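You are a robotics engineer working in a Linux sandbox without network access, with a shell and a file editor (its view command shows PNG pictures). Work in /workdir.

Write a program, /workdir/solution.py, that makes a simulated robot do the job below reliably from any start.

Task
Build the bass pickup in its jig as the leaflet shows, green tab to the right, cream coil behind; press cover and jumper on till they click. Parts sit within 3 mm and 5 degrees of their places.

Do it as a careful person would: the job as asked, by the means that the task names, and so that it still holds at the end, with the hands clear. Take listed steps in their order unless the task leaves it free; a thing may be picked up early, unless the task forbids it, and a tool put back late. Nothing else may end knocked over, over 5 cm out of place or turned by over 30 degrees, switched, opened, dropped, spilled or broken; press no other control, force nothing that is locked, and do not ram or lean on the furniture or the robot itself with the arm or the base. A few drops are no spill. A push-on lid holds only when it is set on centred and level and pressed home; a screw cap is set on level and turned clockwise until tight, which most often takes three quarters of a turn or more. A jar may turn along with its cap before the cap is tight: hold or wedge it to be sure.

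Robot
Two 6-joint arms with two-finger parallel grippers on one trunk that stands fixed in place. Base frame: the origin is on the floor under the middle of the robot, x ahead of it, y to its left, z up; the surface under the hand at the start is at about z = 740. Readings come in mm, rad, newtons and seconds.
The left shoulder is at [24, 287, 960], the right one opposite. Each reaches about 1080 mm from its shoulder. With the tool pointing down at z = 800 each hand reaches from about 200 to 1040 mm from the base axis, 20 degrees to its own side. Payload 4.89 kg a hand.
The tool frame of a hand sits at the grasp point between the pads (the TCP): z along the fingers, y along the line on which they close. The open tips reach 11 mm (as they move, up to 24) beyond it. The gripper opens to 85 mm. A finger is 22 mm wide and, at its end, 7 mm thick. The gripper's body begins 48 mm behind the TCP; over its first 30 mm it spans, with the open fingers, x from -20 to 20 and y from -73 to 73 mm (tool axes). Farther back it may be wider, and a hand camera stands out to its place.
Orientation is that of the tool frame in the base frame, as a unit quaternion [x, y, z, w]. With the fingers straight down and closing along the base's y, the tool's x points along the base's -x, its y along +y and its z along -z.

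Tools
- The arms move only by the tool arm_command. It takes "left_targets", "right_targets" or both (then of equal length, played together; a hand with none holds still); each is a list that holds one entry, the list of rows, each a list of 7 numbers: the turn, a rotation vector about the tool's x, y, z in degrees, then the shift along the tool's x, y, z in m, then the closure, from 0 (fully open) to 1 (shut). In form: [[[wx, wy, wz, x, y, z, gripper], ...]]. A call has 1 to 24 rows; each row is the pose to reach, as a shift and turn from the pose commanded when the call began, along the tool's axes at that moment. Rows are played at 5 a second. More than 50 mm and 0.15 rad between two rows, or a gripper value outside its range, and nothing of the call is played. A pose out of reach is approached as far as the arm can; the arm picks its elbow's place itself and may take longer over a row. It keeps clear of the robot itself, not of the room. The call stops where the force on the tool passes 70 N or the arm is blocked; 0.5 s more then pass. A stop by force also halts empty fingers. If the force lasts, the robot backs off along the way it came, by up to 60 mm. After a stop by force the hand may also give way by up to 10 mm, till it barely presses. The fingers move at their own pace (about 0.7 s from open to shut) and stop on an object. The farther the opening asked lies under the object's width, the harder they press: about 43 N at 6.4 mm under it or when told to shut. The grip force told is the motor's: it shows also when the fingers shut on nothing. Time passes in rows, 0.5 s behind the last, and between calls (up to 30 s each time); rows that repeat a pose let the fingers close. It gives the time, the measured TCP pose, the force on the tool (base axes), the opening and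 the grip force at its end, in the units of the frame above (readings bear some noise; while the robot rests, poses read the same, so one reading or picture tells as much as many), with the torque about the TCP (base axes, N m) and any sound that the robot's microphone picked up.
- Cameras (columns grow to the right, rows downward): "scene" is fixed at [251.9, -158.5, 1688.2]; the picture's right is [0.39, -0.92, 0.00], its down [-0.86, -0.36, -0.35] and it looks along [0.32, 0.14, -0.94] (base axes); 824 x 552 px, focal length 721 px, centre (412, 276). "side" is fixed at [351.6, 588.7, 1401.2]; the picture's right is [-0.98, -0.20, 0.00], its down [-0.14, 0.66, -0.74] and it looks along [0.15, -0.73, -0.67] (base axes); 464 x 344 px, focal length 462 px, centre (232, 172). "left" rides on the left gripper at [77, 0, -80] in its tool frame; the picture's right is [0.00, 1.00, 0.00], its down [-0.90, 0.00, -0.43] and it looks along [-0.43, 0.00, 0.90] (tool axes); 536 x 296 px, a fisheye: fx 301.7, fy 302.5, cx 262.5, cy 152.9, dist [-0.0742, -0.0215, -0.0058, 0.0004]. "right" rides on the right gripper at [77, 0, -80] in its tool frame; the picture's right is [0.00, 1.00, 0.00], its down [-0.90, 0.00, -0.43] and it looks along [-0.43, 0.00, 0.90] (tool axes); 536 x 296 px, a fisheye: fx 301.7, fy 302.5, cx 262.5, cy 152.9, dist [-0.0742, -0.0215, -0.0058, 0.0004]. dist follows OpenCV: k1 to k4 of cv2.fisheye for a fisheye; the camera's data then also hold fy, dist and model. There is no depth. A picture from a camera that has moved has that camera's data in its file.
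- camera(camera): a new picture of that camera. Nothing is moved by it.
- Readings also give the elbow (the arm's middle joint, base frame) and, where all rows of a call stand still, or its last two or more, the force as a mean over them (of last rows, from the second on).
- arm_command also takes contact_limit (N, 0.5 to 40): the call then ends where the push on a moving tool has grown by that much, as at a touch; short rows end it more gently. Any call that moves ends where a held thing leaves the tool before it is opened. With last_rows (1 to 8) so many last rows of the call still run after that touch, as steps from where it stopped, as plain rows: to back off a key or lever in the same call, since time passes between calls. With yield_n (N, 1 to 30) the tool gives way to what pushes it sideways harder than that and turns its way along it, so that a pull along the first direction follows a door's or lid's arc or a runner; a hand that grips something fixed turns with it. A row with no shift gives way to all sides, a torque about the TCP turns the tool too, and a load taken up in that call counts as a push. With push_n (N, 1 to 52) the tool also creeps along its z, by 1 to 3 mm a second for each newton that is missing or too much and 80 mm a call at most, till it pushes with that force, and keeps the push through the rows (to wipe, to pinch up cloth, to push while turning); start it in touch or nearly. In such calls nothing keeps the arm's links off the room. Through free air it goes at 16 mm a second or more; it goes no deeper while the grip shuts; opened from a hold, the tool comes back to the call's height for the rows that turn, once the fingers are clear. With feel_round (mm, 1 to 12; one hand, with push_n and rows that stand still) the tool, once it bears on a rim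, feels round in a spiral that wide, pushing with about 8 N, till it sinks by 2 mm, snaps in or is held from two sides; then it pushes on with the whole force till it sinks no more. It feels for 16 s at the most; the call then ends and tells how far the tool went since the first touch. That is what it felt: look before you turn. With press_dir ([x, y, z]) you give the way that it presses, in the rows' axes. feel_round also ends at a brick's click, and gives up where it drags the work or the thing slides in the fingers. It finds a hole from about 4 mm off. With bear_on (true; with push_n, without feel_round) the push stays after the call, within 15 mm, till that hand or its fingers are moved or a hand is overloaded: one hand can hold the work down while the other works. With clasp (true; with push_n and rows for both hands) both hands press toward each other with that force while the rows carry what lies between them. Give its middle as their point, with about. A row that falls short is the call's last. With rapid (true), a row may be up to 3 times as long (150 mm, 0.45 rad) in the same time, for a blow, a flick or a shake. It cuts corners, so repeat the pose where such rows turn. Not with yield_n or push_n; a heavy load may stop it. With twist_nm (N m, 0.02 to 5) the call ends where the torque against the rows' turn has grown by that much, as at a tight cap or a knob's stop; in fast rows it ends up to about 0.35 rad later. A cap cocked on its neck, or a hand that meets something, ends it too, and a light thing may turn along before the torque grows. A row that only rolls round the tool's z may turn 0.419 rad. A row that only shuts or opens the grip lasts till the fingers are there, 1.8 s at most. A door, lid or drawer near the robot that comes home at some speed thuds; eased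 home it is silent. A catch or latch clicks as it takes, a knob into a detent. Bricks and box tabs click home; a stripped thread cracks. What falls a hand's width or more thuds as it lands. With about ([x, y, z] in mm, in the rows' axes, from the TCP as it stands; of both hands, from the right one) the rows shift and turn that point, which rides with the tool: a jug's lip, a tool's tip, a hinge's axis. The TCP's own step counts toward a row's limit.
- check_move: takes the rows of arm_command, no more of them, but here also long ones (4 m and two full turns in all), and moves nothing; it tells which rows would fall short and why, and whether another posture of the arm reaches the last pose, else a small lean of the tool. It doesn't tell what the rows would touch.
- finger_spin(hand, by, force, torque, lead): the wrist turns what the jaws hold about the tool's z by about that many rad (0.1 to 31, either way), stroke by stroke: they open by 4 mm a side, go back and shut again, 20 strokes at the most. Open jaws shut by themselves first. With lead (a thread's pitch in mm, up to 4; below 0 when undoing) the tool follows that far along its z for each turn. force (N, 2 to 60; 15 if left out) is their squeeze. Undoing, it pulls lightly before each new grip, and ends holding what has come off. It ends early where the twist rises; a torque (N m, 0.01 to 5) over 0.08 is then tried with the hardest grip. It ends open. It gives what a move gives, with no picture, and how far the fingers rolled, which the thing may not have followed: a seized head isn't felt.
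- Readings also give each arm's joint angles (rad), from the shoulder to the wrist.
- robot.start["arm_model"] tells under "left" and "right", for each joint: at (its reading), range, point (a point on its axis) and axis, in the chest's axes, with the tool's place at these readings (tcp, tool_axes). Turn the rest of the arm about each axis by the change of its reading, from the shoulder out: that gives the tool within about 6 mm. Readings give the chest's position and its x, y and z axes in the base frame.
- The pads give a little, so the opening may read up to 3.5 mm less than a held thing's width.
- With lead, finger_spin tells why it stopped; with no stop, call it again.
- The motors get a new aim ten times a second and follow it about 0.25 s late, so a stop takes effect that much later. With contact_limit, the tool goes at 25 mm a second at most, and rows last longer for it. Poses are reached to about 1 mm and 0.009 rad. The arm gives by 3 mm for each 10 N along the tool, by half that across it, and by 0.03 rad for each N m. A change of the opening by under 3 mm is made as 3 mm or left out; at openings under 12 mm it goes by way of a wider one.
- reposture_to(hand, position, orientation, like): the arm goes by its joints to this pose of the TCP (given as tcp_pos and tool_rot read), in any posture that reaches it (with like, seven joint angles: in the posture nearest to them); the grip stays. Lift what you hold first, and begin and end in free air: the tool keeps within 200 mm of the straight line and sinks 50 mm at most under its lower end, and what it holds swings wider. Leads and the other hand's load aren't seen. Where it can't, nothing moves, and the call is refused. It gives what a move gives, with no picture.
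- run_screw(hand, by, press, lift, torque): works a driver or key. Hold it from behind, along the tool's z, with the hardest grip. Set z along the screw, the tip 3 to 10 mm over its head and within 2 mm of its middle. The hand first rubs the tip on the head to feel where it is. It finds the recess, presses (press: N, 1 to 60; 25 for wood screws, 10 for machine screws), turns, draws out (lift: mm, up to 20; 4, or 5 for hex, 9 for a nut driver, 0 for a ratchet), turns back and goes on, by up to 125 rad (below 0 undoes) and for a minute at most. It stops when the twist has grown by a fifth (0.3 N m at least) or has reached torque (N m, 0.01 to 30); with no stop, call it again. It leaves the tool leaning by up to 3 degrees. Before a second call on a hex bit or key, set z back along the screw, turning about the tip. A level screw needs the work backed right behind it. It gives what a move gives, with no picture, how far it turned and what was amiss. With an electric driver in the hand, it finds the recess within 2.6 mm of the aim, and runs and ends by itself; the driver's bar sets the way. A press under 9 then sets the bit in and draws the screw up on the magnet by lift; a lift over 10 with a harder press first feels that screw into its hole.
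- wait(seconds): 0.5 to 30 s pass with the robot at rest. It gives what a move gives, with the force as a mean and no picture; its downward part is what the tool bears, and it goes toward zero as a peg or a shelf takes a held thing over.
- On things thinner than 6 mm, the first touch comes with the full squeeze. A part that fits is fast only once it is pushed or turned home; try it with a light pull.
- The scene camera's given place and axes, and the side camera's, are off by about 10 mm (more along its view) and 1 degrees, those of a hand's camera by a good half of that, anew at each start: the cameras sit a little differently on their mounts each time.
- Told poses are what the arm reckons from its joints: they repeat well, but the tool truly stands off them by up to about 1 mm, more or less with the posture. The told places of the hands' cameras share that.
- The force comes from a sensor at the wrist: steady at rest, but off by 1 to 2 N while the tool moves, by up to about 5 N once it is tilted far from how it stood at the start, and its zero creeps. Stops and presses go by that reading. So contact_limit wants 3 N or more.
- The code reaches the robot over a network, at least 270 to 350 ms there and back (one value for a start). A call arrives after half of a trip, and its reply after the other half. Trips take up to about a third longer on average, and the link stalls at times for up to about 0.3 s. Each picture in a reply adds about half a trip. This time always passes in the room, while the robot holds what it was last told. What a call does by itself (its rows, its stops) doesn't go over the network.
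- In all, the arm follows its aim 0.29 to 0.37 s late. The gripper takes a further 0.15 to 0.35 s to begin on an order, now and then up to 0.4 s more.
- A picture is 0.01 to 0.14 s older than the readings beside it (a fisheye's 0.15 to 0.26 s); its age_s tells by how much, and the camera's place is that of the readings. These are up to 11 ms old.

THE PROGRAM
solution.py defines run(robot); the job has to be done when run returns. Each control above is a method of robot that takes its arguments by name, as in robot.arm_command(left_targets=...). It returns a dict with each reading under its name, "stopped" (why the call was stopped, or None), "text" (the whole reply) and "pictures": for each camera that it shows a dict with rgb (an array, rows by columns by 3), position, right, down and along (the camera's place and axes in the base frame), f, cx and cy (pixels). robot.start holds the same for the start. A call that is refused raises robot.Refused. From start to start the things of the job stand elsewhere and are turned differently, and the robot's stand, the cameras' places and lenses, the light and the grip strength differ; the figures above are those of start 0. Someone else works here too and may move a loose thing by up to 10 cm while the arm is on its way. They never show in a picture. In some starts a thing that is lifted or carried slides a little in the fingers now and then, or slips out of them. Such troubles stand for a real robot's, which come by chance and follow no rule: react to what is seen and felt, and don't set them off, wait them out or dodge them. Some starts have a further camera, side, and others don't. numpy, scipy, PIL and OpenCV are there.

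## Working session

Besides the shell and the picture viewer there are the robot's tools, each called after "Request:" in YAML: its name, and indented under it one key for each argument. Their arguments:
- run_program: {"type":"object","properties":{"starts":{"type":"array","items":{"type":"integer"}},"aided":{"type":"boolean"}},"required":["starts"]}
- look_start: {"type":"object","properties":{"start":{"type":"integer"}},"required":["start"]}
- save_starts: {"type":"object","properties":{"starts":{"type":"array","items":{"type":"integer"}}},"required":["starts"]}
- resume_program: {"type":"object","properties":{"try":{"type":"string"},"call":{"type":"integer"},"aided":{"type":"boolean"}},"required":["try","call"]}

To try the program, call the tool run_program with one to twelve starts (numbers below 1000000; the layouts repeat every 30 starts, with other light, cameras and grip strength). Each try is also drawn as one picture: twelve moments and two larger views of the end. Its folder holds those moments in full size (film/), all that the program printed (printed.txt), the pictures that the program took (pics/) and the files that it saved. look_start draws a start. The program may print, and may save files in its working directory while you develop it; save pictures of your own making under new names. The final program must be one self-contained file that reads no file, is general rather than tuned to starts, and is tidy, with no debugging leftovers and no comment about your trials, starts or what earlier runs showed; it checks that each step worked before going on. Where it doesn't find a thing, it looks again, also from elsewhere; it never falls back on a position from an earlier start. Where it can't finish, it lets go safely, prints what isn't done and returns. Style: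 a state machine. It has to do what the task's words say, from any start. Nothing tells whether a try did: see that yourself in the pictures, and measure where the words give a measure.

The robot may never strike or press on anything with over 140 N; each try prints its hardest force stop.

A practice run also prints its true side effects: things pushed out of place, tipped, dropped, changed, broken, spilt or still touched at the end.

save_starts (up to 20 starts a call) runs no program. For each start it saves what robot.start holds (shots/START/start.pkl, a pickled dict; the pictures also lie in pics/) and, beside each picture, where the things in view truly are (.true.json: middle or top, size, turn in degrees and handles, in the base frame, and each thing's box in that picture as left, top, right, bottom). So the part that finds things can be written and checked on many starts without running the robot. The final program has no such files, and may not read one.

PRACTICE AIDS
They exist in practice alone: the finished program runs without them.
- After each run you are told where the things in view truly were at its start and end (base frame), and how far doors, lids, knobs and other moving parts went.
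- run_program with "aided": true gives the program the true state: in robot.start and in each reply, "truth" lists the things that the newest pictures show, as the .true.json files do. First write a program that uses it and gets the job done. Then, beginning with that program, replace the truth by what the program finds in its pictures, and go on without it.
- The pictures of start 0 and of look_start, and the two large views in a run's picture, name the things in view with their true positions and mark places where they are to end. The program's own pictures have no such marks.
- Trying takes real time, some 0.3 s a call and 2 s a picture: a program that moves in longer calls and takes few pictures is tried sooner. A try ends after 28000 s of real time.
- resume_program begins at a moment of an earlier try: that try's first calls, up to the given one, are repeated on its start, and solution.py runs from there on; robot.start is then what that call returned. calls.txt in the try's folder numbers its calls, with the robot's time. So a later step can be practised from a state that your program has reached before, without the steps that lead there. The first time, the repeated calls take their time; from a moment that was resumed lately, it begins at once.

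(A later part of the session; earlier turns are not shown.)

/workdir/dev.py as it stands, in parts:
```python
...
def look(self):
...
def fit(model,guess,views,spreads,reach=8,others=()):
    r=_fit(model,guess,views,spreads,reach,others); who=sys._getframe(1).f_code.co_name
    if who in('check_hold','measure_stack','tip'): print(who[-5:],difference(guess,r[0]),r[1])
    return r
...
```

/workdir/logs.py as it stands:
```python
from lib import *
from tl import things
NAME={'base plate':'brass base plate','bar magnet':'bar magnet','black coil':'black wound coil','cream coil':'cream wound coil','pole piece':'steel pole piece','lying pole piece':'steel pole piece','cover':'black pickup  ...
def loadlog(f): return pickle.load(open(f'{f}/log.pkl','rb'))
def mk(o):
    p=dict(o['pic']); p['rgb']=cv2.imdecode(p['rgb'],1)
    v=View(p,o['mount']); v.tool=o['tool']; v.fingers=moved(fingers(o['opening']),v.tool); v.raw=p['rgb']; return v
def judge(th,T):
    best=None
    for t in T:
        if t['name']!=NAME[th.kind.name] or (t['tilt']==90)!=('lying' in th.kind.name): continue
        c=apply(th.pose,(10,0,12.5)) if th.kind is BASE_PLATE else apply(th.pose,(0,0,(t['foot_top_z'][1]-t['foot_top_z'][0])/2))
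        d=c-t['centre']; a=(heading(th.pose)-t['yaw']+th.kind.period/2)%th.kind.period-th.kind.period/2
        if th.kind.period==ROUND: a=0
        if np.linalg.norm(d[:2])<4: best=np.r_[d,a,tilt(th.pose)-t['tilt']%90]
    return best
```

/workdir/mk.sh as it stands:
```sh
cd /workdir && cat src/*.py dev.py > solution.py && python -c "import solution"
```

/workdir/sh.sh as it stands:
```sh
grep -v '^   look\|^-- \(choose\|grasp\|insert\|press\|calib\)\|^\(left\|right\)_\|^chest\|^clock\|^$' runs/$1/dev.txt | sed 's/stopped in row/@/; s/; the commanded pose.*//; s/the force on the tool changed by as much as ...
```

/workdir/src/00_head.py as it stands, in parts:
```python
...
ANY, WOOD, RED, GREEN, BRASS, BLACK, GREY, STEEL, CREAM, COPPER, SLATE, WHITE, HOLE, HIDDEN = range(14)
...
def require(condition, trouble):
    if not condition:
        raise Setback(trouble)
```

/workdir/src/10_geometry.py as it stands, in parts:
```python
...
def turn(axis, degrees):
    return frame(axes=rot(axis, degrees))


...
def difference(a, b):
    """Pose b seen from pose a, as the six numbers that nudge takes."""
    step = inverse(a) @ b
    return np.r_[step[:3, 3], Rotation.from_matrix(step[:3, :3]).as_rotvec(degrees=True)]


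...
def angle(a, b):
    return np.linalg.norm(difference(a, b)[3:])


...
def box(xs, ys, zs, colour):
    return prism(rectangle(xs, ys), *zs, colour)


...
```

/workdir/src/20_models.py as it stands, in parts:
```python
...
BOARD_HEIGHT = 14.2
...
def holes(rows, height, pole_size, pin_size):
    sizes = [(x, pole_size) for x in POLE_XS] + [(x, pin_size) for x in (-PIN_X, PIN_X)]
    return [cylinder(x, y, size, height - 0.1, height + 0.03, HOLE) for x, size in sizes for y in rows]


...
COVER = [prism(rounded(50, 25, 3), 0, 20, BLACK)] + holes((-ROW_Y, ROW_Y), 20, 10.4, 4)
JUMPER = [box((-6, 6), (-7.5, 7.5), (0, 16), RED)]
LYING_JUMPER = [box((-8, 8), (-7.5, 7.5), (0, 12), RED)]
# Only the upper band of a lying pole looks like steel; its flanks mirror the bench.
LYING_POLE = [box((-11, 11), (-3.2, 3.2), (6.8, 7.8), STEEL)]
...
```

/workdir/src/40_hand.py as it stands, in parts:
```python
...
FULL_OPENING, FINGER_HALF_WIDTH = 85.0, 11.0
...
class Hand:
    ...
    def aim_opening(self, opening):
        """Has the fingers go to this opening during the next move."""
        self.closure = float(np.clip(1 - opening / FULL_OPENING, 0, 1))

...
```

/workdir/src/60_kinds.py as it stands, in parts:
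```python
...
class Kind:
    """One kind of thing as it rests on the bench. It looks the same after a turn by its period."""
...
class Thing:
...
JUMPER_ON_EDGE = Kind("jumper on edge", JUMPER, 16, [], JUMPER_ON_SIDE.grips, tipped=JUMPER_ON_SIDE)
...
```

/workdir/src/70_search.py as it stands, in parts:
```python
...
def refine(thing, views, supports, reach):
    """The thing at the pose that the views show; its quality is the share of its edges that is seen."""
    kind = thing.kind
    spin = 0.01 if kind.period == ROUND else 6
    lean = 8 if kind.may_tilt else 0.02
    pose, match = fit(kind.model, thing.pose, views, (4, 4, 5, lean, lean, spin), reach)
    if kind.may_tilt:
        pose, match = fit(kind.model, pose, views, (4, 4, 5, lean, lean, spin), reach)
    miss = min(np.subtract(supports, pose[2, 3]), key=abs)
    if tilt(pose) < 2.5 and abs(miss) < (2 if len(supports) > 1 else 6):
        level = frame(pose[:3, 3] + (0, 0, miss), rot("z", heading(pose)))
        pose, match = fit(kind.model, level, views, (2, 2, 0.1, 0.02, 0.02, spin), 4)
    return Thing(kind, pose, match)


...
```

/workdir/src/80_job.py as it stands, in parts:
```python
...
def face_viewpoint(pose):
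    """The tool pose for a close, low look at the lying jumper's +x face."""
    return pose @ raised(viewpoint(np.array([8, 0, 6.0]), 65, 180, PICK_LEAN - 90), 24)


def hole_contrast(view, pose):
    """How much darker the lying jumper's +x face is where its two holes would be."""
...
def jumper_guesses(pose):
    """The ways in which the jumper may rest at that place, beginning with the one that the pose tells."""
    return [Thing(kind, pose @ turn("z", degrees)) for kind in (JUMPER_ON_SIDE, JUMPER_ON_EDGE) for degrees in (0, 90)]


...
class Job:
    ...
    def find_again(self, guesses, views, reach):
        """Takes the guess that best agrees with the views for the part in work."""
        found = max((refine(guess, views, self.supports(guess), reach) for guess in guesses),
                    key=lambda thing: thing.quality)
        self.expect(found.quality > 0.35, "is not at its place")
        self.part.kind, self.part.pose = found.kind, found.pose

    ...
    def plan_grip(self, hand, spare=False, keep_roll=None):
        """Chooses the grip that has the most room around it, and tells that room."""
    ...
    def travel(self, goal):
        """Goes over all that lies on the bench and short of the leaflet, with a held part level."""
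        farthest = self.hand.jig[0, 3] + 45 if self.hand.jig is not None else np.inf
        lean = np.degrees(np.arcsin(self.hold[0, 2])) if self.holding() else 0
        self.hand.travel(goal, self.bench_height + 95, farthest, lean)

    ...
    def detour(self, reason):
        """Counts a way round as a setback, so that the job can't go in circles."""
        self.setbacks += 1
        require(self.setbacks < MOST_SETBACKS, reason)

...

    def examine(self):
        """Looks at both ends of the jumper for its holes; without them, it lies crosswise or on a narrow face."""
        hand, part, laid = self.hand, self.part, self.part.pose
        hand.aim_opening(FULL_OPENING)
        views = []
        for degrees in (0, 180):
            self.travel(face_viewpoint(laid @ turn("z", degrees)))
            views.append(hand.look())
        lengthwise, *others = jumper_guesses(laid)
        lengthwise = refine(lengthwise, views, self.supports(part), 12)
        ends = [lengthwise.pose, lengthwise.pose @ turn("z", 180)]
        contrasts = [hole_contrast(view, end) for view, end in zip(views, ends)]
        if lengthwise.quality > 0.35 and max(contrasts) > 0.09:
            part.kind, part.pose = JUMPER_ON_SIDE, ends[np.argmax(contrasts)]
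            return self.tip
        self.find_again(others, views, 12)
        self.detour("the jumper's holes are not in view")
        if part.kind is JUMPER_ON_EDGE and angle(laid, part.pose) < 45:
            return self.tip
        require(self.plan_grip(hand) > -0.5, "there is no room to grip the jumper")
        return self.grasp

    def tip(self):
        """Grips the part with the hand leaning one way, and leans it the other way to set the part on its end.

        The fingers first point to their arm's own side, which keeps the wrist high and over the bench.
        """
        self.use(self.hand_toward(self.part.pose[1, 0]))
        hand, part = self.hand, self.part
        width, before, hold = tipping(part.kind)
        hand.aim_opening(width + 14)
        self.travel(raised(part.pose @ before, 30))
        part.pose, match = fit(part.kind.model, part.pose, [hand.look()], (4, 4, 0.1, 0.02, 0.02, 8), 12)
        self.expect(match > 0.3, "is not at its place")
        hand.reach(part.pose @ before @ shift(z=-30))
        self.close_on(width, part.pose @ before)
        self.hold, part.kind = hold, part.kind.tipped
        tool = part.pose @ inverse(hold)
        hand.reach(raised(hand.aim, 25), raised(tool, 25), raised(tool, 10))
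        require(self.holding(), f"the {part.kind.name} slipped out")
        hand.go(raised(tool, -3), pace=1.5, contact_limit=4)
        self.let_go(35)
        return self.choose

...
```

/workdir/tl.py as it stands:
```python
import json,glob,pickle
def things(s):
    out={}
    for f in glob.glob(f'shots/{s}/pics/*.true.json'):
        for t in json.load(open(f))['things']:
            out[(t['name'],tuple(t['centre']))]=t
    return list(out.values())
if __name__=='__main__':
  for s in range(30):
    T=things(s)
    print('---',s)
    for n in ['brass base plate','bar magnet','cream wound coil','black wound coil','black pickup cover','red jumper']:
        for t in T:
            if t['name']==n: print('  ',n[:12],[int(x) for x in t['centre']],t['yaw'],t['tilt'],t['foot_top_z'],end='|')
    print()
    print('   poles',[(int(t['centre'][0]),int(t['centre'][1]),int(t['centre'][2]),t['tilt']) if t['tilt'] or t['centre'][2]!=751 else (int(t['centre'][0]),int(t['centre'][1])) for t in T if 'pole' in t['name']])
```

```bash
cd /workdir && python - <<'E'
def sub(path, old, new):
    s=open(path).read()
    assert old in s, (path, old)
    open(path,'w').write(s.replace(old,new,1))
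s=open('src/80_job.py').read()
a=s.index('    def examine(self):'); b=s.index('    def tip(self):')
s=s[:a]+'''    def examine(self):
        """Looks at the jumper's ends, to see how it rests and which end has the holes."""
        hand, part, ends = self.hand, self.part, []
        hand.aim_opening(FULL_OPENING)
        for laid in (part.pose, part.pose @ turn("z", 180)):
            self.travel(face_viewpoint(laid))
            view = hand.look()
            self.find_again(jumper_guesses(laid), [view], 16)
            if angle(laid, part.pose) > 45:
                self.detour("the jumper lies crosswise")
                require(self.plan_grip(hand) > -0.5, "there is no room to grip the jumper")
                return self.grasp
            if part.kind is JUMPER_ON_EDGE:
                self.detour("the jumper rests on a narrow face")
                return self.tip
            ends.append((hole_contrast(view, part.pose), part.pose))
            if ends[-1][0] > 0.1:
                break
        part.pose = max(ends, key=lambda end: end[0])[1]
        return self.tip

'''+s[b:]
open('src/80_job.py','w').write(s)
sub('src/70_search.py','''    lean = 8 if kind.may_tilt else 0.02
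    pose, match = fit(kind.model, thing.pose, views, (4, 4, 5, lean, lean, spin), reach)
    if kind.may_tilt:
        pose, match = fit(kind.model, pose, views, (4, 4, 5, lean, lean, spin), reach)
''','''    lean = 8 if kind.may_tilt else 0.02
    spreads = (4, 4, 5 if len(views) > 1 else 0.3, lean, lean, spin)
    pose, match = fit(kind.model, thing.pose, views, spreads, reach)
    if kind.may_tilt:
        pose, match = fit(kind.model, pose, views, spreads, reach)
''')
E
cat > t21.py <<'E'
from logs import *
for f in sorted(glob.glob('runs/01[3-6]*')):
    try: L=loadlog(f)
    except Exception: continue
    S=[o for o in L if 'find_holes' in o['tags']]
    if len(S)<2: continue
    V=[mk(o) for o in S[:2]]; laid=S[0]['pose']; sup=[S[0]['jig'][2,3]-BOARD_HEIGHT]
    out=[]
    for v,d in zip(V,(0,180)):
        g=laid@turn('z',d)
        R=[refine(t,[v],sup,16) for t in jumper_guesses(g)]
        out.append(f'{difference(g,R[0].pose)[[0,1,2,5]]} {np.array([r.quality for r in R])} h={hole_contrast(v,R[0].pose):.2f}')
    print(f[5:],*out)
E
python t21.py; sh mk.sh
```

```text
015_start26 [-2.65 -0.26 -0.04 -0.54] [0.67 0.59 0.5  0.25] h=-0.00 [ 3.22  0.77 -0.05 -0.31] [0.72 0.62 0.54 0.42] h=0.26
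015_start3 [-1.85  0.41 -0.09 -0.28] [0.83 0.63 0.54 0.27] h=0.23 [-0.56 -0.44 -0.06 -0.32] [0.76 0.59 0.5  0.39] h=-0.00
016_start0 [-0.05  0.62 -0.04  0.24] [0.79 0.61 0.53 0.4 ] h=0.00 [ 0.11 -0.85 -0.06  0.14] [0.79 0.63 0.53 0.29] h=0.27
016_start1 [-0.18  0.24 -0.04  0.65] [0.76 0.61 0.51 0.39] h=0.00 [-0.11 -0.77 -0.06  0.25] [0.73 0.61 0.46 0.29] h=0.41
016_start11 [-1.16  0.21 -0.06 -0.32] [0.85 0.54 0.51 0.36] h=0.00 [-1.64  0.38 -0.07 -0.09] [0.82 0.64 0.57 0.42] h=0.13
016_start17 [-0.04 -0.33 -0.07 -0.37] [0.79 0.64 0.48 0.36] h=0.37 [ 0.45 -0.59 -0.08 -0.38] [0.75 0.63 0.42 0.33] h=-0.00
016_start19 [-0.25 -0.26 -0.07  0.51] [0.8  0.64 0.52 0.39] h=-0.00 [-0.28 -0.11 -0.08  0.66] [0.79 0.63 0.5  0.38] h=0.33
016_start2 [ 0.52  0.48 -0.06 -0.32] [0.75 0.61 0.5  0.28] h=0.01 [ 0.19 -0.35 -0.05 -0.22] [0.71 0.6  0.49 0.37] h=0.25
016_start24 [-0.74 -0.15 -0.04 -0.56] [0.81 0.58 0.51 0.34] h=0.31 [-1.78  0.64 -0.06 -0.28] [0.87 0.68 0.64 0.36] h=-0.01
016_start6 [ 1.51 -0.63 -0.09 -0.35] [0.77 0.62 0.48 0.27] h=0.18 [-1.4   0.54 -0.09 -0.24] [0.75 0.63 0.46 0.38] h=0.00
016_start8 [-0.41 -0.56 -0.06 -0.37] [0.84 0.64 0.58 0.43] h=0.44 [-0.17 -0.04 -0.06 -0.68] [0.85 0.46 0.55 0.36] h=-0.01
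```

```bash
cd /workdir && cat > t23.py <<'E'
from logs import *
D=[]
for f in sorted(glob.glob('runs/01[3-6]*')):
    try: L=loadlog(f)
    except Exception: continue
    S=[o for o in L if 'find_holes' in o['tags']]
    if len(S)<2: continue
    for o,d in zip(S[:2],(0,180)): D.append((mk(o),S[0]['pose']@turn('z',d),S[0]['jig'][2,3]-BOARD_HEIGHT))
for s,t,b in ((0,0,0),(0.1,0.2,0),(0.15,0.3,0),(0.2,0.3,0.2),(0.1,0.4,0),(0.2,0.5,0),(0,0.4,0)):
    A=Kind('a',[box((-8+s,8-s),(-7.5+s,7.5-s),(b,12-t),RED)],12,[]); B=Kind('b',[box((-6+s,6-s),(-7.5+s,7.5-s),(b,16-t),RED)],16,[])
    Q=np.array([[refine(Thing(k,g@turn('z',d)),[v],[z],16).quality for k in (A,B) for d in (0,90)] for v,g,z in D])
    print(s,t,b,Q.mean(0),(Q[:,0]-Q[:,1:].max(1)).min().round(2))
E
python t23.py
```

```text
0 0 0 [0.78 0.61 0.51 0.35] 0.08
0.1 0.2 0 [0.89 0.57 0.56 0.35] 0.18
0.15 0.3 0 [0.9  0.55 0.57 0.36] 0.23
0.2 0.3 0.2 [0.88 0.56 0.58 0.37] 0.13
0.1 0.4 0 [0.92 0.53 0.57 0.37] 0.26
0.2 0.5 0 [0.85 0.59 0.58 0.37] -0.01
0 0.4 0 [0.89 0.55 0.53 0.36] 0.18
```

```bash
cd /workdir && python - <<'E'
def sub(path, old, new):
    s=open(path).read()
    assert old in s, (path, old)
    open(path,'w').write(s.replace(old,new,1))
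sub('src/20_models.py','''JUMPER = [box((-6, 6), (-7.5, 7.5), (0, 16), RED)]
LYING_JUMPER = [box((-8, 8), (-7.5, 7.5), (0, 12), RED)]
''','''# The jumper measures 12 by 15 by 16; its rounded edges make its outline a little smaller.
JUMPER = [box((-5.9, 5.9), (-7.4, 7.4), (0, 15.65), RED)]
LYING_JUMPER = [box((-7.9, 7.9), (-7.4, 7.4), (0, 11.65), RED)]
''')
E
sh mk.sh
```

```text
(no output)
```

Request:
run_program:
  starts: [4,10,13,5,7,9,14,15,18,20,21,22]
  aided: true

```text
start 4: the program ran to its end; ended at 808 s after 384 calls; force stops 0; side effects: none; picture: runs/018_start4/film.png
truly, at the start (base frame, mm): brass base plate middle [507.0, 31.0, 759.0], turned -83.0 degrees; bar magnet middle [553.0, 249.0, 753.0], turned -100.0 degrees; cream wound coil middle [681.0, -97.0, 746.0], turned 103.0 degrees; black wound coil middle [574.0, -146.0, 746.0], turned -91.0 degrees; steel pole piece middle [539.0, 174.0, 751.0], turned -125.0 degrees; steel pole piece middle [528.0, -158.0, 751.0], turned 106.0 degrees; steel pole piece middle [702.0, 312.0, 751.0], turned 122.0 degrees; steel pole piece middle [410.0, -75.0, 751.0], turned 176.0 degrees; steel pole piece middle [618.0, -34.0, 751.0], turned -130.0 degrees; steel pole piece middle [571.0, 171.0, 751.0], turned -155.0 degrees; steel pole piece middle [724.0, 84.0, 751.0], turned 109.0 degrees; steel pole piece middle [597.0, -73.0, 751.0], turned -39.0 degrees; black pickup cover middle [703.0, 240.0, 750.0], turned -91.0 degrees; red jumper middle [510.0, -76.0, 746.0], turned -33.0 degrees; white polish bottle middle [499.0, 423.0, 788.0], turned -90.0 degrees; blue wax stick middle [557.0, 417.0, 771.0], turned -90.0 degrees
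truly, at the end (base frame, mm): brass base plate middle [635.0, 50.0, 766.0], turned -90.0 degrees; bar magnet middle [635.0, 60.0, 759.0], turned -90.0 degrees; cream wound coil middle [646.0, 60.0, 768.0], turned -90.0 degrees; black wound coil middle [624.0, 60.0, 768.0], turned -90.0 degrees; steel pole piece middle [646.0, 89.0, 768.0], turned -93.0 degrees; steel pole piece middle [624.0, 89.0, 768.0], turned 90.0 degrees; steel pole piece middle [646.0, 50.0, 768.0], turned 119.0 degrees; steel pole piece middle [624.0, 32.0, 768.0], turned 151.0 degrees; steel pole piece middle [624.0, 70.0, 768.0], turned 58.0 degrees; steel pole piece middle [646.0, 69.0, 768.0], turned -154.0 degrees; steel pole piece middle [646.0, 31.0, 768.0], turned 120.0 degrees; steel pole piece middle [625.0, 51.0, 768.0], turned -63.0 degrees; black pickup cover middle [635.0, 60.0, 767.0], turned -90.0 degrees; red jumper middle [635.0, 0.0, 765.0], turned 89.0 degrees; brass slide middle [437.0, 417.0, 769.0], turned -90.0 degrees; amber oil bottle middle [301.0, 417.0, 779.0], turned -90.0 degrees
The pickup is built.

start 10: the program ran to its end; ended at 626 s after 321 calls; force stops 0; side effects: none; picture: runs/018_start10/film.png
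truly, at the start (base frame, mm): brass base plate middle [670.0, 283.0, 758.0], turned -93.0 degrees; bar magnet middle [619.0, 195.0, 753.0], turned -91.0 degrees; cream wound coil middle [765.0, -113.0, 746.0], turned -85.0 degrees; black wound coil middle [677.0, -172.0, 746.0], turned -91.0 degrees; steel pole piece middle [568.0, -91.0, 751.0], turned -94.0 degrees; steel pole piece middle [632.0, -132.0, 751.0], turned 49.0 degrees; steel pole piece middle [634.0, -7.0, 751.0], turned 163.0 degrees; steel pole piece middle [769.0, -8.0, 751.0], turned -43.0 degrees; steel pole piece middle [586.0, 24.0, 751.0], turned -23.0 degrees; steel pole piece middle [465.0, 59.0, 751.0], turned 58.0 degrees; steel pole piece middle [590.0, -11.0, 751.0], turned -34.0 degrees; steel pole piece middle [678.0, -245.0, 751.0], turned 28.0 degrees; black pickup cover middle [753.0, 166.0, 750.0], turned 92.0 degrees; red jumper middle [768.0, 86.0, 746.0], turned -5.0 degrees; white polish bottle middle [549.0, 373.0, 788.0], turned -90.0 degrees; blue wax stick middle [607.0, 367.0, 771.0], turned -90.0 degrees
truly, at the end (base frame, mm): brass base plate middle [685.0, 0.0, 766.0], turned -90.0 degrees; bar magnet middle [685.0, 10.0, 759.0], turned -90.0 degrees; cream wound coil middle [765.0, -113.0, 746.0], turned -85.0 degrees; black wound coil middle [687.0, -166.0, 751.0], turned -89.0 degrees; steel pole piece middle [568.0, -91.0, 751.0], turned -94.0 degrees; steel pole piece middle [632.0, -132.0, 751.0], turned 49.0 degrees; steel pole piece middle [634.0, -7.0, 751.0], turned 163.0 degrees; steel pole piece middle [769.0, -8.0, 751.0], turned -43.0 degrees; steel pole piece middle [586.0, 24.0, 751.0], turned -23.0 degrees; steel pole piece middle [465.0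, 59.0, 751.0], turned 58.0 degrees; steel pole piece middle [590.0, -11.0, 751.0], turned -34.0 degrees; steel pole piece middle [678.0, -245.0, 751.0], turned 28.0 degrees; black pickup cover middle [753.0, 166.0, 750.0], turned 92.0 degrees; red jumper middle [768.0, 86.0, 746.0], turned -5.0 degrees; amber oil bottle middle [351.0, 367.0, 779.0], turned -90.0 degrees; walnut care case middle [497.0, 524.0, 764.0], turned -90.0 degrees
Setback: no black coil is in view
Setback: no black coil is in view
Setback: no black coil is in view
Setback: no black coil is in view
Setback: no black coil is in view
Setback: no black coil is in view
Setback: no black coil is in view
Not done: black coil, cream coil, pole piece, pole piece, pole piece, pole piece, pole piece, pole piece, pole

start 13: the program ran to its end; ended at 961 s after 465 calls; force stops 0; side effects: none; picture: runs/018_start13/film.png
truly, at the start (base frame, mm): brass base plate middle [503.0, -11.0, 761.0], turned 2.0 degrees; bar magnet middle [541.0, 246.0, 753.0], turned -90.0 degrees; cream wound coil middle [711.0, -66.0, 746.0], turned 78.0 degrees; black wound coil middle [551.0, -115.0, 746.0], turned -93.0 degrees; steel pole piece middle [417.0, 85.0, 751.0], turned 108.0 degrees; steel pole piece middle [535.0, 124.0, 751.0], turned -151.0 degrees; steel pole piece middle [423.0, -167.0, 751.0], turned -19.0 degrees; steel pole piece middle [577.0, 164.0, 751.0], turned 142.0 degrees; steel pole piece middle [538.0, 56.0, 751.0], turned 164.0 degrees; steel pole piece middle [589.0, -191.0, 751.0], turned 41.0 degrees; steel pole piece middle [608.0, -50.0, 751.0], turned 112.0 degrees; steel pole piece middle [544.0, 166.0, 751.0], turned 42.0 degrees; black pickup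 cover middle [686.0, 212.0, 750.0], turned -94.0 degrees; red jumper middle [776.0, -179.0, 746.0], turned -93.0 degrees; tuner plate middle [561.0, -288.0, 746.0], turned -94.0 degrees; white polish bottle middle [499.0, 423.0, 788.0], turned -90.0 degrees
truly, at the end (base frame, mm): brass base plate middle [635.0, 50.0, 766.0], turned -90.0 degrees; bar magnet middle [635.0, 60.0, 759.0], turned -90.0 degrees; cream wound coil middle [646.0, 60.0, 768.0], turned 90.0 degrees; black wound coil middle [624.0, 60.0, 768.0], turned -90.0 degrees; steel pole piece middle [624.0, 31.0, 768.0], turned -37.0 degrees; steel pole piece middle [646.0, 69.0, 768.0], turned -137.0 degrees; steel pole piece middle [624.0, 88.0, 768.0], turned -28.0 degrees; steel pole piece middle [646.0, 50.0, 768.0], turned 150.0 degrees; steel pole piece middle [646.0, 88.0, 768.0], turned -167.0 degrees; steel pole piece middle [624.0, 50.0, 768.0], turned -150.0 degrees; steel pole piece middle [625.0, 69.0, 768.0], turned 89.0 degrees; steel pole piece middle [646.0, 32.0, 768.0], turned -118.0 degrees; black pickup cover middle [635.0, 60.0, 767.0], turned -90.0 degrees; red jumper middle [635.0, 0.0, 765.0], turned 89.0 degrees; brass slide middle [437.0, 417.0, 769.0], turned -90.0 degrees; amber oil bottle middle [301.0, 417.0, 779.0], turned -90.0 degrees
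Setback: the bar magnet is not between the fingers
Setback: the bar magnet is not between the fingers
Detour there is no room to grip the jumper
The pickup is built.

start 5: the program ran to its end; ended at 769 s after 378 calls; force stops 0; side effects: none; picture: runs/018_start5/film.png
truly, at the start (base frame, mm): brass base plate middle [734.0, 221.0, 752.0], turned -75.0 degrees; bar magnet middle [628.0, 245.0, 753.0], turned -99.0 degrees; cream wound coil middle [738.0, -142.0, 746.0], turned -82.0 degrees; black wound coil middle [611.0, -158.0, 746.0], turned -102.0 degrees; steel pole piece middle [600.0, -65.0, 751.0], turned -71.0 degrees; steel pole piece middle [614.0, 155.0, 751.0], turned -132.0 degrees; steel pole piece middle [759.0, 26.0, 751.0], turned -54.0 degrees; steel pole piece middle [492.0, 204.0, 751.0], turned 135.0 degrees; steel pole piece middle [758.0, -25.0, 751.0], turned 63.0 degrees; steel pole piece middle [662.0, -99.0, 751.0], turned -63.0 degrees; steel pole piece middle [569.0, 74.0, 751.0], turned 74.0 degrees; steel pole piece middle [568.0, 140.0, 751.0], turned 72.0 degrees; black pickup cover middle [503.0, 305.0, 750.0], turned 93.0 degrees; red jumper middle [484.0, 170.0, 746.0], turned -135.0 degrees; black paste jar middle [661.0, 423.0, 761.0], turned -90.0 degrees; blue wax stick middle [607.0, 417.0, 771.0], turned -90.0 degrees
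truly, at the end (base frame, mm): brass base plate middle [685.0, 50.0, 766.0], turned -90.0 degrees; bar magnet middle [685.0, 60.0, 759.0], turned -90.0 degrees; cream wound coil middle [696.0, 61.0, 768.0], turned -90.0 degrees; black wound coil middle [674.0, 60.0, 768.0], turned -90.0 degrees; steel pole piece middle [674.0, 89.0, 768.0], turned -91.0 degrees; steel pole piece middle [696.0, 51.0, 768.0], turned -119.0 degrees; steel pole piece middle [696.0, 32.0, 768.0], turned -23.0 degrees; steel pole piece middle [674.0, 32.0, 768.0], turned 150.0 degrees; steel pole piece middle [674.0, 51.0, 768.0], turned -119.0 degrees; steel pole piece middle [674.0, 70.0, 768.0], turned 95.0 degrees; steel pole piece middle [696.0, 70.0, 768.0], turned 91.0 degrees; steel pole piece middle [696.0, 89.0, 768.0], turned 92.0 degrees; black pickup cover middle [685.0, 60.0, 767.0], turned 90.0 degrees; red jumper middle [685.0, 0.0, 765.0], turned -90.0 degrees; amber oil bottle middle [351.0, 417.0, 779.0], turned -90.0 degrees; red pick tin middle [419.0, 423.0, 753.0], turned -90.0 degrees
The pickup is built.

start 7: the program ran to its end; ended at 755 s after 375 calls; force stops 0; side effects: none; picture: runs/018_start7/film.png
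truly, at the start (base frame, mm): brass base plate middle [557.0, 138.0, 763.0], turned -90.0 degrees; bar magnet middle [506.0, 145.0, 753.0], turned -87.0 degrees; cream wound coil middle [634.0, -264.0, 746.0], turned 71.0 degrees; black wound coil middle [500.0, -213.0, 746.0], turned -58.0 degrees; steel pole piece middle [743.0, 217.0, 751.0], turned -173.0 degrees; steel pole piece middle [400.0, -265.0, 751.0], turned -96.0 degrees; steel pole piece middle [490.0, -26.0, 751.0], turned 45.0 degrees; steel pole piece middle [458.0, 37.0, 751.0], turned 148.0 degrees; steel pole piece middle [624.0, 67.0, 751.0], turned 167.0 degrees; steel pole piece middle [508.0, -124.0, 751.0], turned 25.0 degrees; steel pole piece middle [376.0, -157.0, 751.0], turned -19.0 degrees; steel pole piece middle [499.0, -298.0, 751.0], turned -127.0 degrees; black pickup cover middle [652.0, 144.0, 750.0], turned -89.0 degrees; red jumper middle [483.0, 73.0, 746.0], turned 170.0 degrees; blue wax stick middle [507.0, 317.0, 771.0], turned -90.0 degrees; black paste jar middle [561.0, 323.0, 761.0], turned -90.0 degrees
truly, at the end (base frame, mm): brass base plate middle [585.0, -50.0, 766.0], turned -90.0 degrees; bar magnet middle [586.0, -40.0, 759.0], turned -90.0 degrees; cream wound coil middle [597.0, -41.0, 768.0], turned 90.0 degrees; black wound coil middle [574.0, -41.0, 768.0], turned -90.0 degrees; steel pole piece middle [597.0, -69.0, 768.0], turned 3.0 degrees; steel pole piece middle [575.0, -50.0, 768.0], turned -90.0 degrees; steel pole piece middle [597.0, -12.0, 768.0], turned 16.0 degrees; steel pole piece middle [597.0, -31.0, 768.0], turned -143.0 degrees; steel pole piece middle [596.0, -50.0, 768.0], turned 180.0 degrees; steel pole piece middle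 [575.0, -69.0, 768.0], turned -1.0 degrees; steel pole piece middle [574.0, -31.0, 768.0], turned -28.0 degrees; steel pole piece middle [574.0, -12.0, 768.0], turned -117.0 degrees; black pickup cover middle [585.0, -40.0, 767.0], turned -90.0 degrees; red jumper middle [585.0, -100.0, 765.0], turned -91.0 degrees; brass bush middle [411.0, -520.0, 757.0], turned -90.0 degrees; walnut care case middle [397.0, 474.0, 764.0], turned -90.0 degrees
The pickup is built.

start 9: the program ran to its end; ended at 933 s after 444 calls; force stops 0; side effects: none; picture: runs/018_start9/film.png
truly, at the start (base frame, mm): brass base plate middle [557.0, 138.0, 763.0], turned -90.0 degrees; bar magnet middle [488.0, 150.0, 753.0], turned -94.0 degrees; cream wound coil middle [652.0, -273.0, 746.0], turned 116.0 degrees; black wound coil middle [557.0, -196.0, 746.0], turned -88.0 degrees; steel pole piece middle [483.0, -97.0, 751.0], turned -111.0 degrees; steel pole piece middle [380.0, -12.0, 751.0], turned -121.0 degrees; steel pole piece middle [692.0, 205.0, 751.0], turned 121.0 degrees; steel pole piece middle [508.0, -54.0, 751.0], turned -166.0 degrees; steel pole piece middle [409.0, 187.0, 751.0], turned 151.0 degrees; steel pole piece middle [380.0, -87.0, 751.0], turned 161.0 degrees; steel pole piece middle [487.0, 59.0, 751.0], turned 144.0 degrees; steel pole piece middle [621.0, -162.0, 751.0], turned -8.0 degrees; black pickup cover middle [645.0, 127.0, 750.0], turned -97.0 degrees; red jumper middle [518.0, -195.0, 746.0], turned 176.0 degrees; tuner plate middle [511.0, -388.0, 746.0], turned -94.0 degrees; black paste jar middle [561.0, 323.0, 761.0], turned -90.0 degrees
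truly, at the end (base frame, mm): brass base plate middle [585.0, -50.0, 766.0], turned -90.0 degrees; bar magnet middle [585.0, -40.0, 759.0], turned -89.0 degrees; cream wound coil middle [596.0, -39.0, 768.0], turned -90.0 degrees; black wound coil middle [574.0, -40.0, 768.0], turned -90.0 degrees; steel pole piece middle [574.0, -11.0, 768.0], turned -152.0 degrees; steel pole piece middle [595.0, -10.0, 768.0], turned -150.0 degrees; steel pole piece middle [596.0, -68.0, 768.0], turned 120.0 degrees; steel pole piece middle [574.0, -68.0, 768.0], turned 162.0 degrees; steel pole piece middle [596.0, -30.0, 768.0], turned 168.0 degrees; steel pole piece middle [574.0, -49.0, 768.0], turned 153.0 degrees; steel pole piece middle [596.0, -49.0, 768.0], turned -176.0 degrees; steel pole piece middle [574.0, -30.0, 768.0], turned -32.0 degrees; black pickup cover middle [585.0, -40.0, 767.0], turned -90.0 degrees; red jumper middle [585.0, -100.0, 765.0], turned 91.0 degrees; brass bush middle [411.0, -520.0, 757.0], turned -90.0 degrees; walnut care case middle [397.0, 474.0, 764.0], turned -90.0 degrees
Setback: the bar magnet is not at its place
Setback: the bar magnet is not between the fingers
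The pickup is built.

start 14: the program ran to its end; ended at 869 s after 438 calls; force stops 0; side effects: none; picture: runs/018_start14/film.png
truly, at the start (base frame, mm): brass base plate middle [557.0, 188.0, 763.0], turned -90.0 degrees; bar magnet middle [489.0, 196.0, 753.0], turned -92.0 degrees; cream wound coil middle [625.0, -160.0, 746.0], turned -98.0 degrees; black wound coil middle [515.0, -176.0, 746.0], turned -124.0 degrees; steel pole piece middle [501.0, -82.0, 751.0], turned -167.0 degrees; steel pole piece middle [486.0, 53.0, 751.0], turned 104.0 degrees; steel pole piece middle [373.0, -37.0, 751.0], turned 15.0 degrees; steel pole piece middle [473.0, -97.0, 751.0], turned 66.0 degrees; steel pole piece middle [398.0, 269.0, 751.0], turned -22.0 degrees; steel pole piece middle [706.0, -225.0, 751.0], turned -168.0 degrees; steel pole piece middle [371.0, 183.0, 751.0], turned 45.0 degrees; steel pole piece middle [509.0, -41.0, 751.0], turned -81.0 degrees; black pickup cover middle [647.0, 177.0, 750.0], turned 76.0 degrees; red jumper middle [579.0, -155.0, 746.0], turned 64.0 degrees; black paste jar middle [561.0, 373.0, 761.0], turned -90.0 degrees; blue wax stick middle [507.0, 367.0, 771.0], turned -90.0 degrees
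truly, at the end (base frame, mm): brass base plate middle [585.0, 0.0, 766.0], turned -90.0 degrees; bar magnet middle [585.0, 10.0, 759.0], turned -90.0 degrees; cream wound coil middle [596.0, 10.0, 768.0], turned -90.0 degrees; black wound coil middle [575.0, 10.0, 768.0], turned -90.0 degrees; steel pole piece middle [575.0, 0.0, 768.0], turned 159.0 degrees; steel pole piece middle [596.0, -19.0, 768.0], turned 134.0 degrees; steel pole piece middle [575.0, 19.0, 768.0], turned -19.0 degrees; steel pole piece middle [575.0, 38.0, 768.0], turned 90.0 degrees; steel pole piece middle [596.0, 0.0, 768.0], turned -35.0 degrees; steel pole piece middle [597.0, 38.0, 768.0], turned -141.0 degrees; steel pole piece middle [596.0, 19.0, 768.0], turned 60.0 degrees; steel pole piece middle [575.0, -19.0, 768.0], turned 57.0 degrees; black pickup cover middle [585.0, 10.0, 767.0], turned 90.0 degrees; red jumper middle [585.0, -50.0, 765.0], turned 89.0 degrees; brass bush middle [411.0, -520.0, 757.0], turned -90.0 degrees; brass bush middle [411.0, -470.0, 757.0], turned -90.0 degrees
Setback: the bar magnet is not at its place
Setback: the bar magnet is not at its place
The pickup is built.

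start 15: the program ran to its end; ended at 931 s after 430 calls; force stops 0; side effects: none; picture: runs/018_start15/film.png
truly, at the start (base frame, mm): brass base plate middle [557.0, 188.0, 763.0], turned -90.0 degrees; bar magnet middle [481.0, 196.0, 753.0], turned -88.0 degrees; cream wound coil middle [646.0, -158.0, 746.0], turned -76.0 degrees; black wound coil middle [541.0, -194.0, 746.0], turned 58.0 degrees; steel pole piece middle [478.0, 97.0, 751.0], turned -154.0 degrees; steel pole piece middle [464.0, -60.0, 751.0], turned 156.0 degrees; steel pole piece middle [449.0, 56.0, 751.0], turned -17.0 degrees; steel pole piece middle [602.0, 279.0, 751.0], turned -19.0 degrees; steel pole piece middle [640.0, -48.0, 751.0], turned -156.0 degrees; steel pole piece middle [382.0, 60.0, 751.0], turned -87.0 degrees; steel pole piece middle [475.0, -268.0, 751.0], turned -71.0 degrees; steel pole piece middle [490.0, -110.0, 751.0], turned -172.0 degrees; black pickup cover middle [634.0, 186.0, 750.0], turned -102.0 degrees; red jumper middle [481.0, -168.0, 746.0], turned 39.0 degrees; black paste jar middle [561.0, 373.0, 761.0], turned -90.0 degrees; care kit leaflet middle [724.0, 598.0, 873.0], turned -90.0 degrees
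truly, at the end (base frame, mm): brass base plate middle [585.0, 0.0, 766.0], turned -90.0 degrees; bar magnet middle [585.0, 10.0, 759.0], turned -90.0 degrees; cream wound coil middle [596.0, 10.0, 768.0], turned -90.0 degrees; black wound coil middle [574.0, 10.0, 768.0], turned 90.0 degrees; steel pole piece middle [596.0, 19.0, 768.0], turned -118.0 degrees; steel pole piece middle [574.0, 19.0, 768.0], turned 117.0 degrees; steel pole piece middle [596.0, 38.0, 768.0], turned 7.0 degrees; steel pole piece middle [596.0, 0.0, 768.0], turned -2.0 degrees; steel pole piece middle [574.0, -18.0, 768.0], turned -31.0 degrees; steel pole piece middle [574.0, 38.0, 768.0], turned -61.0 degrees; steel pole piece middle [574.0, 0.0, 768.0], turned -176.0 degrees; black pickup cover middle [585.0, 10.0, 767.0], turned -90.0 degrees; red jumper middle [585.0, -50.0, 765.0], turned 90.0 degrees; brass bush middle [411.0, -520.0, 757.0], turned -90.0 degrees; brass bush middle [411.0, -470.0, 757.0], turned -90.0 degrees; walnut care case middle [397.0, 524.0, 764.0], turned -90.0 degrees
Setback: the bar magnet does not go home
Setback: the pole piece does not go onto its seat
The pickup is built.

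start 18: the program ran to its end; ended at 828 s after 383 calls; force stops 0; side effects: none; picture: runs/018_start18/film.png
truly, at the start (base frame, mm): brass base plate middle [591.0, 311.0, 763.0], turned 92.0 degrees; bar magnet middle [537.0, 300.0, 753.0], turned -91.0 degrees; cream wound coil middle [687.0, -90.0, 746.0], turned -86.0 degrees; black wound coil middle [601.0, -92.0, 746.0], turned -112.0 degrees; steel pole piece middle [549.0, 2.0, 751.0], turned 173.0 degrees; steel pole piece middle [451.0, 26.0, 751.0], turned 37.0 degrees; steel pole piece middle [426.0, 348.0, 751.0], turned -158.0 degrees; steel pole piece middle [619.0, -24.0, 751.0], turned -170.0 degrees; steel pole piece middle [562.0, 44.0, 751.0], turned 148.0 degrees; steel pole piece middle [514.0, 110.0, 751.0], turned 31.0 degrees; steel pole piece middle [425.0, 201.0, 751.0], turned 100.0 degrees; steel pole piece middle [514.0, 185.0, 751.0], turned -177.0 degrees; black pickup cover middle [690.0, 306.0, 750.0], turned -91.0 degrees; red jumper middle [558.0, 150.0, 746.0], turned -155.0 degrees; white polish bottle middle [499.0, 473.0, 788.0], turned -90.0 degrees; blue wax stick middle [557.0, 467.0, 771.0], turned -90.0 degrees
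truly, at the end (base frame, mm): brass base plate middle [635.0, 100.0, 766.0], turned -90.0 degrees; bar magnet middle [635.0, 111.0, 759.0], turned -90.0 degrees; cream wound coil middle [687.0, -90.0, 746.0], turned -86.0 degrees; black wound coil middle [601.0, -92.0, 746.0], turned -112.0 degrees; steel pole piece middle [549.0, 2.0, 751.0], turned 173.0 degrees; steel pole piece middle [451.0, 26.0, 751.0], turned 37.0 degrees; steel pole piece middle [426.0, 348.0, 751.0], turned -158.0 degrees; steel pole piece middle [619.0, -24.0, 751.0], turned -170.0 degrees; steel pole piece middle [562.0, 44.0, 751.0], turned 148.0 degrees; steel pole piece middle [514.0, 110.0, 751.0], turned 31.0 degrees; steel pole piece middle [425.0, 201.0, 751.0], turned 100.0 degrees; steel pole piece middle [514.0, 185.0, 751.0], turned -177.0 degrees; black pickup cover middle [690.0, 306.0, 750.0], turned -91.0 degrees; red jumper middle [558.0, 150.0, 746.0], turned -155.0 degrees; brass slide middle [437.0, 467.0, 769.0], turned -90.0 degrees; amber oil bottle middle [301.0, 467.0, 779.0], turned -90.0 degrees
Setback: the bar magnet is not at its place
Setback: the bar magnet is not between the fingers
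Setback: no bar magnet is in view
Setback: the bar magnet is not between the fingers
Setback: the bar magnet is not between the fingers
Setback: no bar magnet is in view
Setback: the bar magnet is not between the fingers
Not done: bar magnet, black coil, cream coil, pole piece, pole piece, pole piece, pole piece, pole piece, pole

start 20: the program ran to its end; ended at 1026 s after 475 calls; force stops 0; side effects: none; picture: runs/018_start20/film.png
truly, at the start (base frame, mm): brass base plate middle [491.0, 8.0, 752.0], turned 66.0 degrees; bar magnet middle [531.0, 244.0, 753.0], turned -86.0 degrees; cream wound coil middle [534.0, -145.0, 746.0], turned -95.0 degrees; black wound coil middle [593.0, -122.0, 746.0], turned -73.0 degrees; steel pole piece middle [427.0, 289.0, 751.0], turned -165.0 degrees; steel pole piece middle [492.0, 112.0, 751.0], turned 167.0 degrees; steel pole piece middle [550.0, 166.0, 751.0], turned -10.0 degrees; steel pole piece middle [523.0, 168.0, 751.0], turned -60.0 degrees; steel pole piece middle [377.0, -54.0, 751.0], turned -166.0 degrees; steel pole piece middle [454.0, 278.0, 751.0], turned -92.0 degrees; steel pole piece middle [670.0, -34.0, 751.0], turned -176.0 degrees; steel pole piece middle [732.0, -176.0, 751.0], turned -161.0 degrees; black pickup cover middle [649.0, 265.0, 750.0], turned -99.0 degrees; red jumper middle [654.0, 35.0, 746.0], turned 100.0 degrees; black paste jar middle [561.0, 423.0, 761.0], turned -90.0 degrees; blue wax stick middle [507.0, 417.0, 771.0], turned -90.0 degrees
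truly, at the end (base frame, mm): brass base plate middle [585.0, 50.0, 766.0], turned -90.0 degrees; bar magnet middle [586.0, 60.0, 759.0], turned -90.0 degrees; cream wound coil middle [597.0, 60.0, 768.0], turned -90.0 degrees; black wound coil middle [488.0, -32.0, 746.0], turned -88.0 degrees; steel pole piece middle [574.0, 32.0, 768.0], turned -163.0 degrees; steel pole piece middle [596.0, 70.0, 768.0], turned 178.0 degrees; steel pole piece middle [596.0, 89.0, 768.0], turned 56.0 degrees; steel pole piece middle [597.0, 50.0, 768.0], turned -45.0 degrees; steel pole piece middle [575.0, 69.0, 768.0], turned 165.0 degrees; steel pole piece middle [574.0, 51.0, 768.0], turned -139.0 degrees; steel pole piece middle [574.0, 88.0, 768.0], turned 152.0 degrees; steel pole piece middle [596.0, 32.0, 768.0], turned 172.0 degrees; black pickup cover middle [486.0, -1.0, 756.0], turned -90.0 degrees; red jumper middle [654.0, 35.0, 746.0], turned 100.0 degrees; white polish bottle middle [449.0, 423.0, 788.0], turned -90.0 degrees; brass slide middle [387.0, 417.0, 769.0], turned -90.0 degrees
Setback: the cover has slid in the fingers
Setback: the cover has slid in the fingers
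Setback: the cover has slid in the fingers
Setback: the cover has slid in the fingers
Setback: the cover has slid in the fingers
Setback: the cover has slid in the fingers
Setback: the cover has slid in the fingers
Not done: cover, jumper

start 21: the program ran to its end; ended at 846 s after 410 calls; force stops 0; side effects: none; picture: runs/018_start21/film.png
truly, at the start (base frame, mm): brass base plate middle [557.0, 188.0, 763.0], turned -90.0 degrees; bar magnet middle [491.0, 196.0, 753.0], turned -90.0 degrees; cream wound coil middle [633.0, -177.0, 746.0], turned -98.0 degrees; black wound coil middle [547.0, -195.0, 746.0], turned -85.0 degrees; steel pole piece middle [508.0, 76.0, 751.0], turned 6.0 degrees; steel pole piece middle [373.0, -199.0, 751.0], turned 103.0 degrees; steel pole piece middle [420.0, -263.0, 751.0], turned 98.0 degrees; steel pole piece middle [590.0, -110.0, 751.0], turned 106.0 degrees; steel pole piece middle [468.0, -12.0, 751.0], turned 8.0 degrees; steel pole piece middle [359.0, -32.0, 751.0], turned -95.0 degrees; steel pole piece middle [638.0, 122.0, 751.0], turned -25.0 degrees; steel pole piece middle [595.0, -198.0, 751.0], turned -127.0 degrees; black pickup cover middle [422.0, 247.0, 750.0], turned 1.0 degrees; red jumper middle [384.0, -241.0, 746.0], turned -158.0 degrees; black paste jar middle [561.0, 373.0, 761.0], turned -90.0 degrees; blue wax stick middle [507.0, 367.0, 771.0], turned -90.0 degrees
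truly, at the end (base frame, mm): brass base plate middle [585.0, 0.0, 766.0], turned -90.0 degrees; bar magnet middle [586.0, 10.0, 759.0], turned -90.0 degrees; cream wound coil middle [596.0, 10.0, 768.0], turned -90.0 degrees; black wound coil middle [575.0, 9.0, 768.0], turned -90.0 degrees; steel pole piece middle [597.0, 0.0, 768.0], turned 27.0 degrees; steel pole piece middle [575.0, 19.0, 768.0], turned 90.0 degrees; steel pole piece middle [574.0, 38.0, 768.0], turned 89.0 degrees; steel pole piece middle [596.0, 38.0, 768.0], turned 90.0 degrees; steel pole piece middle [575.0, -19.0, 768.0], turned -36.0 degrees; steel pole piece middle [597.0, 19.0, 768.0], turned -117.0 degrees; steel pole piece middle [596.0, -19.0, 768.0], turned 1.0 degrees; steel pole piece middle [575.0, -1.0, 768.0], turned -155.0 degrees; black pickup cover middle [585.0, 10.0, 767.0], turned -90.0 degrees; red jumper middle [585.0, -50.0, 765.0], turned -89.0 degrees; brass bush middle [411.0, -520.0, 757.0], turned -90.0 degrees; brass bush middle [411.0, -470.0, 757.0], turned -90.0 degrees
Setback: the black coil is not between the fingers
The pickup is built.

start 22: the program ran to its end; ended at 847 s after 416 calls; force stops 0; side effects: none; picture: runs/018_start22/film.png
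truly, at the start (base frame, mm): brass base plate middle [607.0, 138.0, 763.0], turned -90.0 degrees; bar magnet middle [543.0, 146.0, 753.0], turned -80.0 degrees; cream wound coil middle [687.0, -252.0, 746.0], turned -75.0 degrees; black wound coil middle [608.0, -232.0, 746.0], turned -106.0 degrees; steel pole piece middle [513.0, 56.0, 751.0], turned -74.0 degrees; steel pole piece middle [527.0, -25.0, 751.0], turned 86.0 degrees; steel pole piece middle [559.0, -32.0, 751.0], turned 172.0 degrees; steel pole piece middle [536.0, 1.0, 751.0], turned -74.0 degrees; steel pole piece middle [622.0, -149.0, 751.0], turned -99.0 degrees; steel pole piece middle [545.0, -228.0, 751.0], turned -86.0 degrees; steel pole piece middle [541.0, -92.0, 751.0], turned -85.0 degrees; steel pole piece middle [419.0, -76.0, 751.0], turned 121.0 degrees; black pickup cover middle [694.0, 173.0, 750.0], turned -90.0 degrees; red jumper middle [574.0, -306.0, 746.0], turned 109.0 degrees; white polish bottle middle [499.0, 323.0, 788.0], turned -90.0 degrees; blue wax stick middle [557.0, 317.0, 771.0], turned -90.0 degrees
truly, at the end (base frame, mm): brass base plate middle [635.0, -50.0, 766.0], turned -90.0 degrees; bar magnet middle [635.0, -40.0, 759.0], turned 90.0 degrees; cream wound coil middle [646.0, -41.0, 768.0], turned -90.0 degrees; black wound coil middle [624.0, -41.0, 768.0], turned -90.0 degrees; steel pole piece middle [646.0, -50.0, 768.0], turned -42.0 degrees; steel pole piece middle [646.0, -12.0, 768.0], turned -115.0 degrees; steel pole piece middle [624.0, -12.0, 768.0], turned 152.0 degrees; steel pole piece middle [646.0, -69.0, 768.0], turned -41.0 degrees; steel pole piece middle [646.0, -31.0, 768.0], turned 62.0 degrees; steel pole piece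 middle [624.0, -31.0, 768.0], turned -90.0 degrees; steel pole piece middle [624.0, -69.0, 768.0], turned -90.0 degrees; steel pole piece middle [624.0, -50.0, 768.0], turned 90.0 degrees; black pickup cover middle [635.0, -40.0, 767.0], turned -90.0 degrees; red jumper middle [635.0, -100.0, 765.0], turned -90.0 degrees; walnut care case middle [447.0, 474.0, 764.0], turned -90.0 degrees; brass bush middle [461.0, -520.0, 757.0], turned -90.0 degrees
Setback: the lying jumper is not between the fingers
The pickup is built.
```

```bash
cd /workdir; for s in 10 18; do echo == $s; sh sh.sh 018_start$s 150 | head -34; done
```

```text
== 10
-- start None None call 0 t 0
-- survey None right call 37 t 75
found lying 0.69, cover 0.62, base  0.59, cream 0.53, black 0.49, bar m 0.42, pole  0.84, pole  0.83, pole  0.81, pole  0.79, pole  0.78, pole  0.78, 
-- approach base plate left call 62 t 0
refine base plate [-0.3   0.15 -0.16 -1.14 -0.31 -0.15] 0.92
grip 25.20
-- line_up base plate left call 69 t 146
_hold [-0.45  0.26 -0.06  0.16  0.02  0.24] 0.87
_hold [-0.02 -0.02  0.09  0.15  0.09 -0.01] 0.87
stack [-0.2   0.07  0.01  0.   -0.   -0.02] 0.83
down 0.41 [ 0.01  0.4  -0.41  0.02 -0.2  -0.25] [-1.5  0.4  3.7] None
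touch  -0.32 [-0.8 -0.7  1.7] False
-- approach bar magnet left call 82 t 170
refine bar magnet [-0.09 -0.01 -0.11 -0.   -0.   -0.75] 0.62
grip 11.60
-- line_up bar magnet left call 89 t 182
_hold [-0.06 -0.05 -0.15  0.01  0.08 -0.02] 0.74
_hold [ 0.15  0.06 -0.01 -0.   -0.08  0.18] 0.63
stack [ 0.37 -0.4   0.06  0.   -0.    0.  ] 0.70
down -0.28 [ 0.25 -0.14  0.28  0.25 -0.22  0.  ] [-0.4 -1.2  3.5] None
touch  -0.32 [-0.3 -0.6  1.4] False
-- approach black coil right call 103 t 210
refine black coil [ 0.47 -0.09 -0.11 -0.   -0.   -0.1 ] 0.84
grip 21.20
-- line_up black coil right call 110 t 225
Setback: the right hand did not get where it was sent (@ 5 (right hand): the held thing left the tool
-- recover black coil right call 111 t 227
-- survey black coil right call 112 t 228
found lying 0.70, cover 0.66, cream 0.58, pole  0.82, pole  0.81, pole  0.80, pole  0.80, pole  0.79, pole  0.79, pole  0.77, pole  0.75
Setback: no black coil is in view
-- recover black coil left call 137 t 0
-- survey black coil left call 138 t 280
found lying 0.71, cover 0.63, cream 0.53, pole  0.86, pole  0.82, pole  0.81, pole  0.81, pole  0.80, pole  0.78, pole  0.75, pole  0.73
Setback: no black coil is in view
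== 18
-- start None None call 0 t 0
-- survey None right call 37 t 78
found cover 0.67, lying 0.62, base  0.61, cream 0.53, black 0.50, bar m 0.37, pole  0.86, pole  0.80, pole  0.80, pole  0.79, pole  0.77, pole  0.76, 
-- approach base plate left call 62 t 0
refine base plate [-0.2  -0.1  -0.07  0.    0.01 -0.12] 0.87
grip 25.20
-- line_up base plate left call 69 t 152
Setback: the left hand did not get where it was sent (@ 15 (left hand): the held thing left the tool
-- recover base plate left call 70 t 156
-- survey base plate left call 71 t 158
found cover 0.69, lying 0.66, cream 0.55, black 0.50, base  0.48, bar m 0.32, pole  0.79, pole  0.79, pole  0.77, pole  0.77, pole  0.77, pole  0.76, 
-- approach base plate left call 97 t 219
refine base plate [ 0.05 -0.08 -0.09  1.47 -0.26 -0.09] 0.86
grip 25.20
-- line_up base plate left call 104 t 234
_hold [-0.19 -0.21 -0.05 -0.11  0.29 -0.07] 0.80
_hold [ 0.05  0.03  0.03 -0.06  0.13  0.04] 0.81
stack [ 0.21  0.13  0.   -0.   -0.    0.  ] 0.88
down 1.25 [-0.05 -0.17 -1.25 -0.33  0.07  0.01] [ 0.2 -0.4  1.6] @ 5 (left hand): F
touch  -0.12 [0.  0.1 1.9] False
-- approach bar magnet left call 117 t 260
refine bar magnet [-2.39  0.42  1.69 -0.   -0.    0.21] 0.55
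grip 11.50
-- line_up bar magnet left call 125 t 277
_hold [-0.09  0.16 -0.04 -0.07  0.02  0.55] 0.61
_hold [ 1.6  -0.   -0.05 -0.06  0.04  0.05] 0.59
stack [-0.03  0.34  0.06 -0.   -0.   -0.03] 0.71
down 2.20 [ 0.43  0.39 -2.2  -0.2   0.07  0.01] [ 0.1 -0.2  1.1] @ 5 (left hand): F
felt 4.50 [-0.49 -1.2  -4.5   0.13 -0.1  -0.15] [-0.2 -0.2  0.8] @ 6 (left hand): the held thing left the tool
felt 4.10 [ 4.4  -2.24 -4.11  0.13 -0.1  -0.15] [-3.2 -2.1  7.2] None
Setback: the bar magnet does not go onto its seat
-- recover bar magnet left call 134 t 308
-- survey bar magnet left call 135 t 310
found lying 0.67, cover 0.62, cream 0.53, black 0.52, pole  0.82, pole  0.79, pole  0.78, pole  0.77, pole  0.77, pole  0.75, pole  0.74, pole  0.73
```

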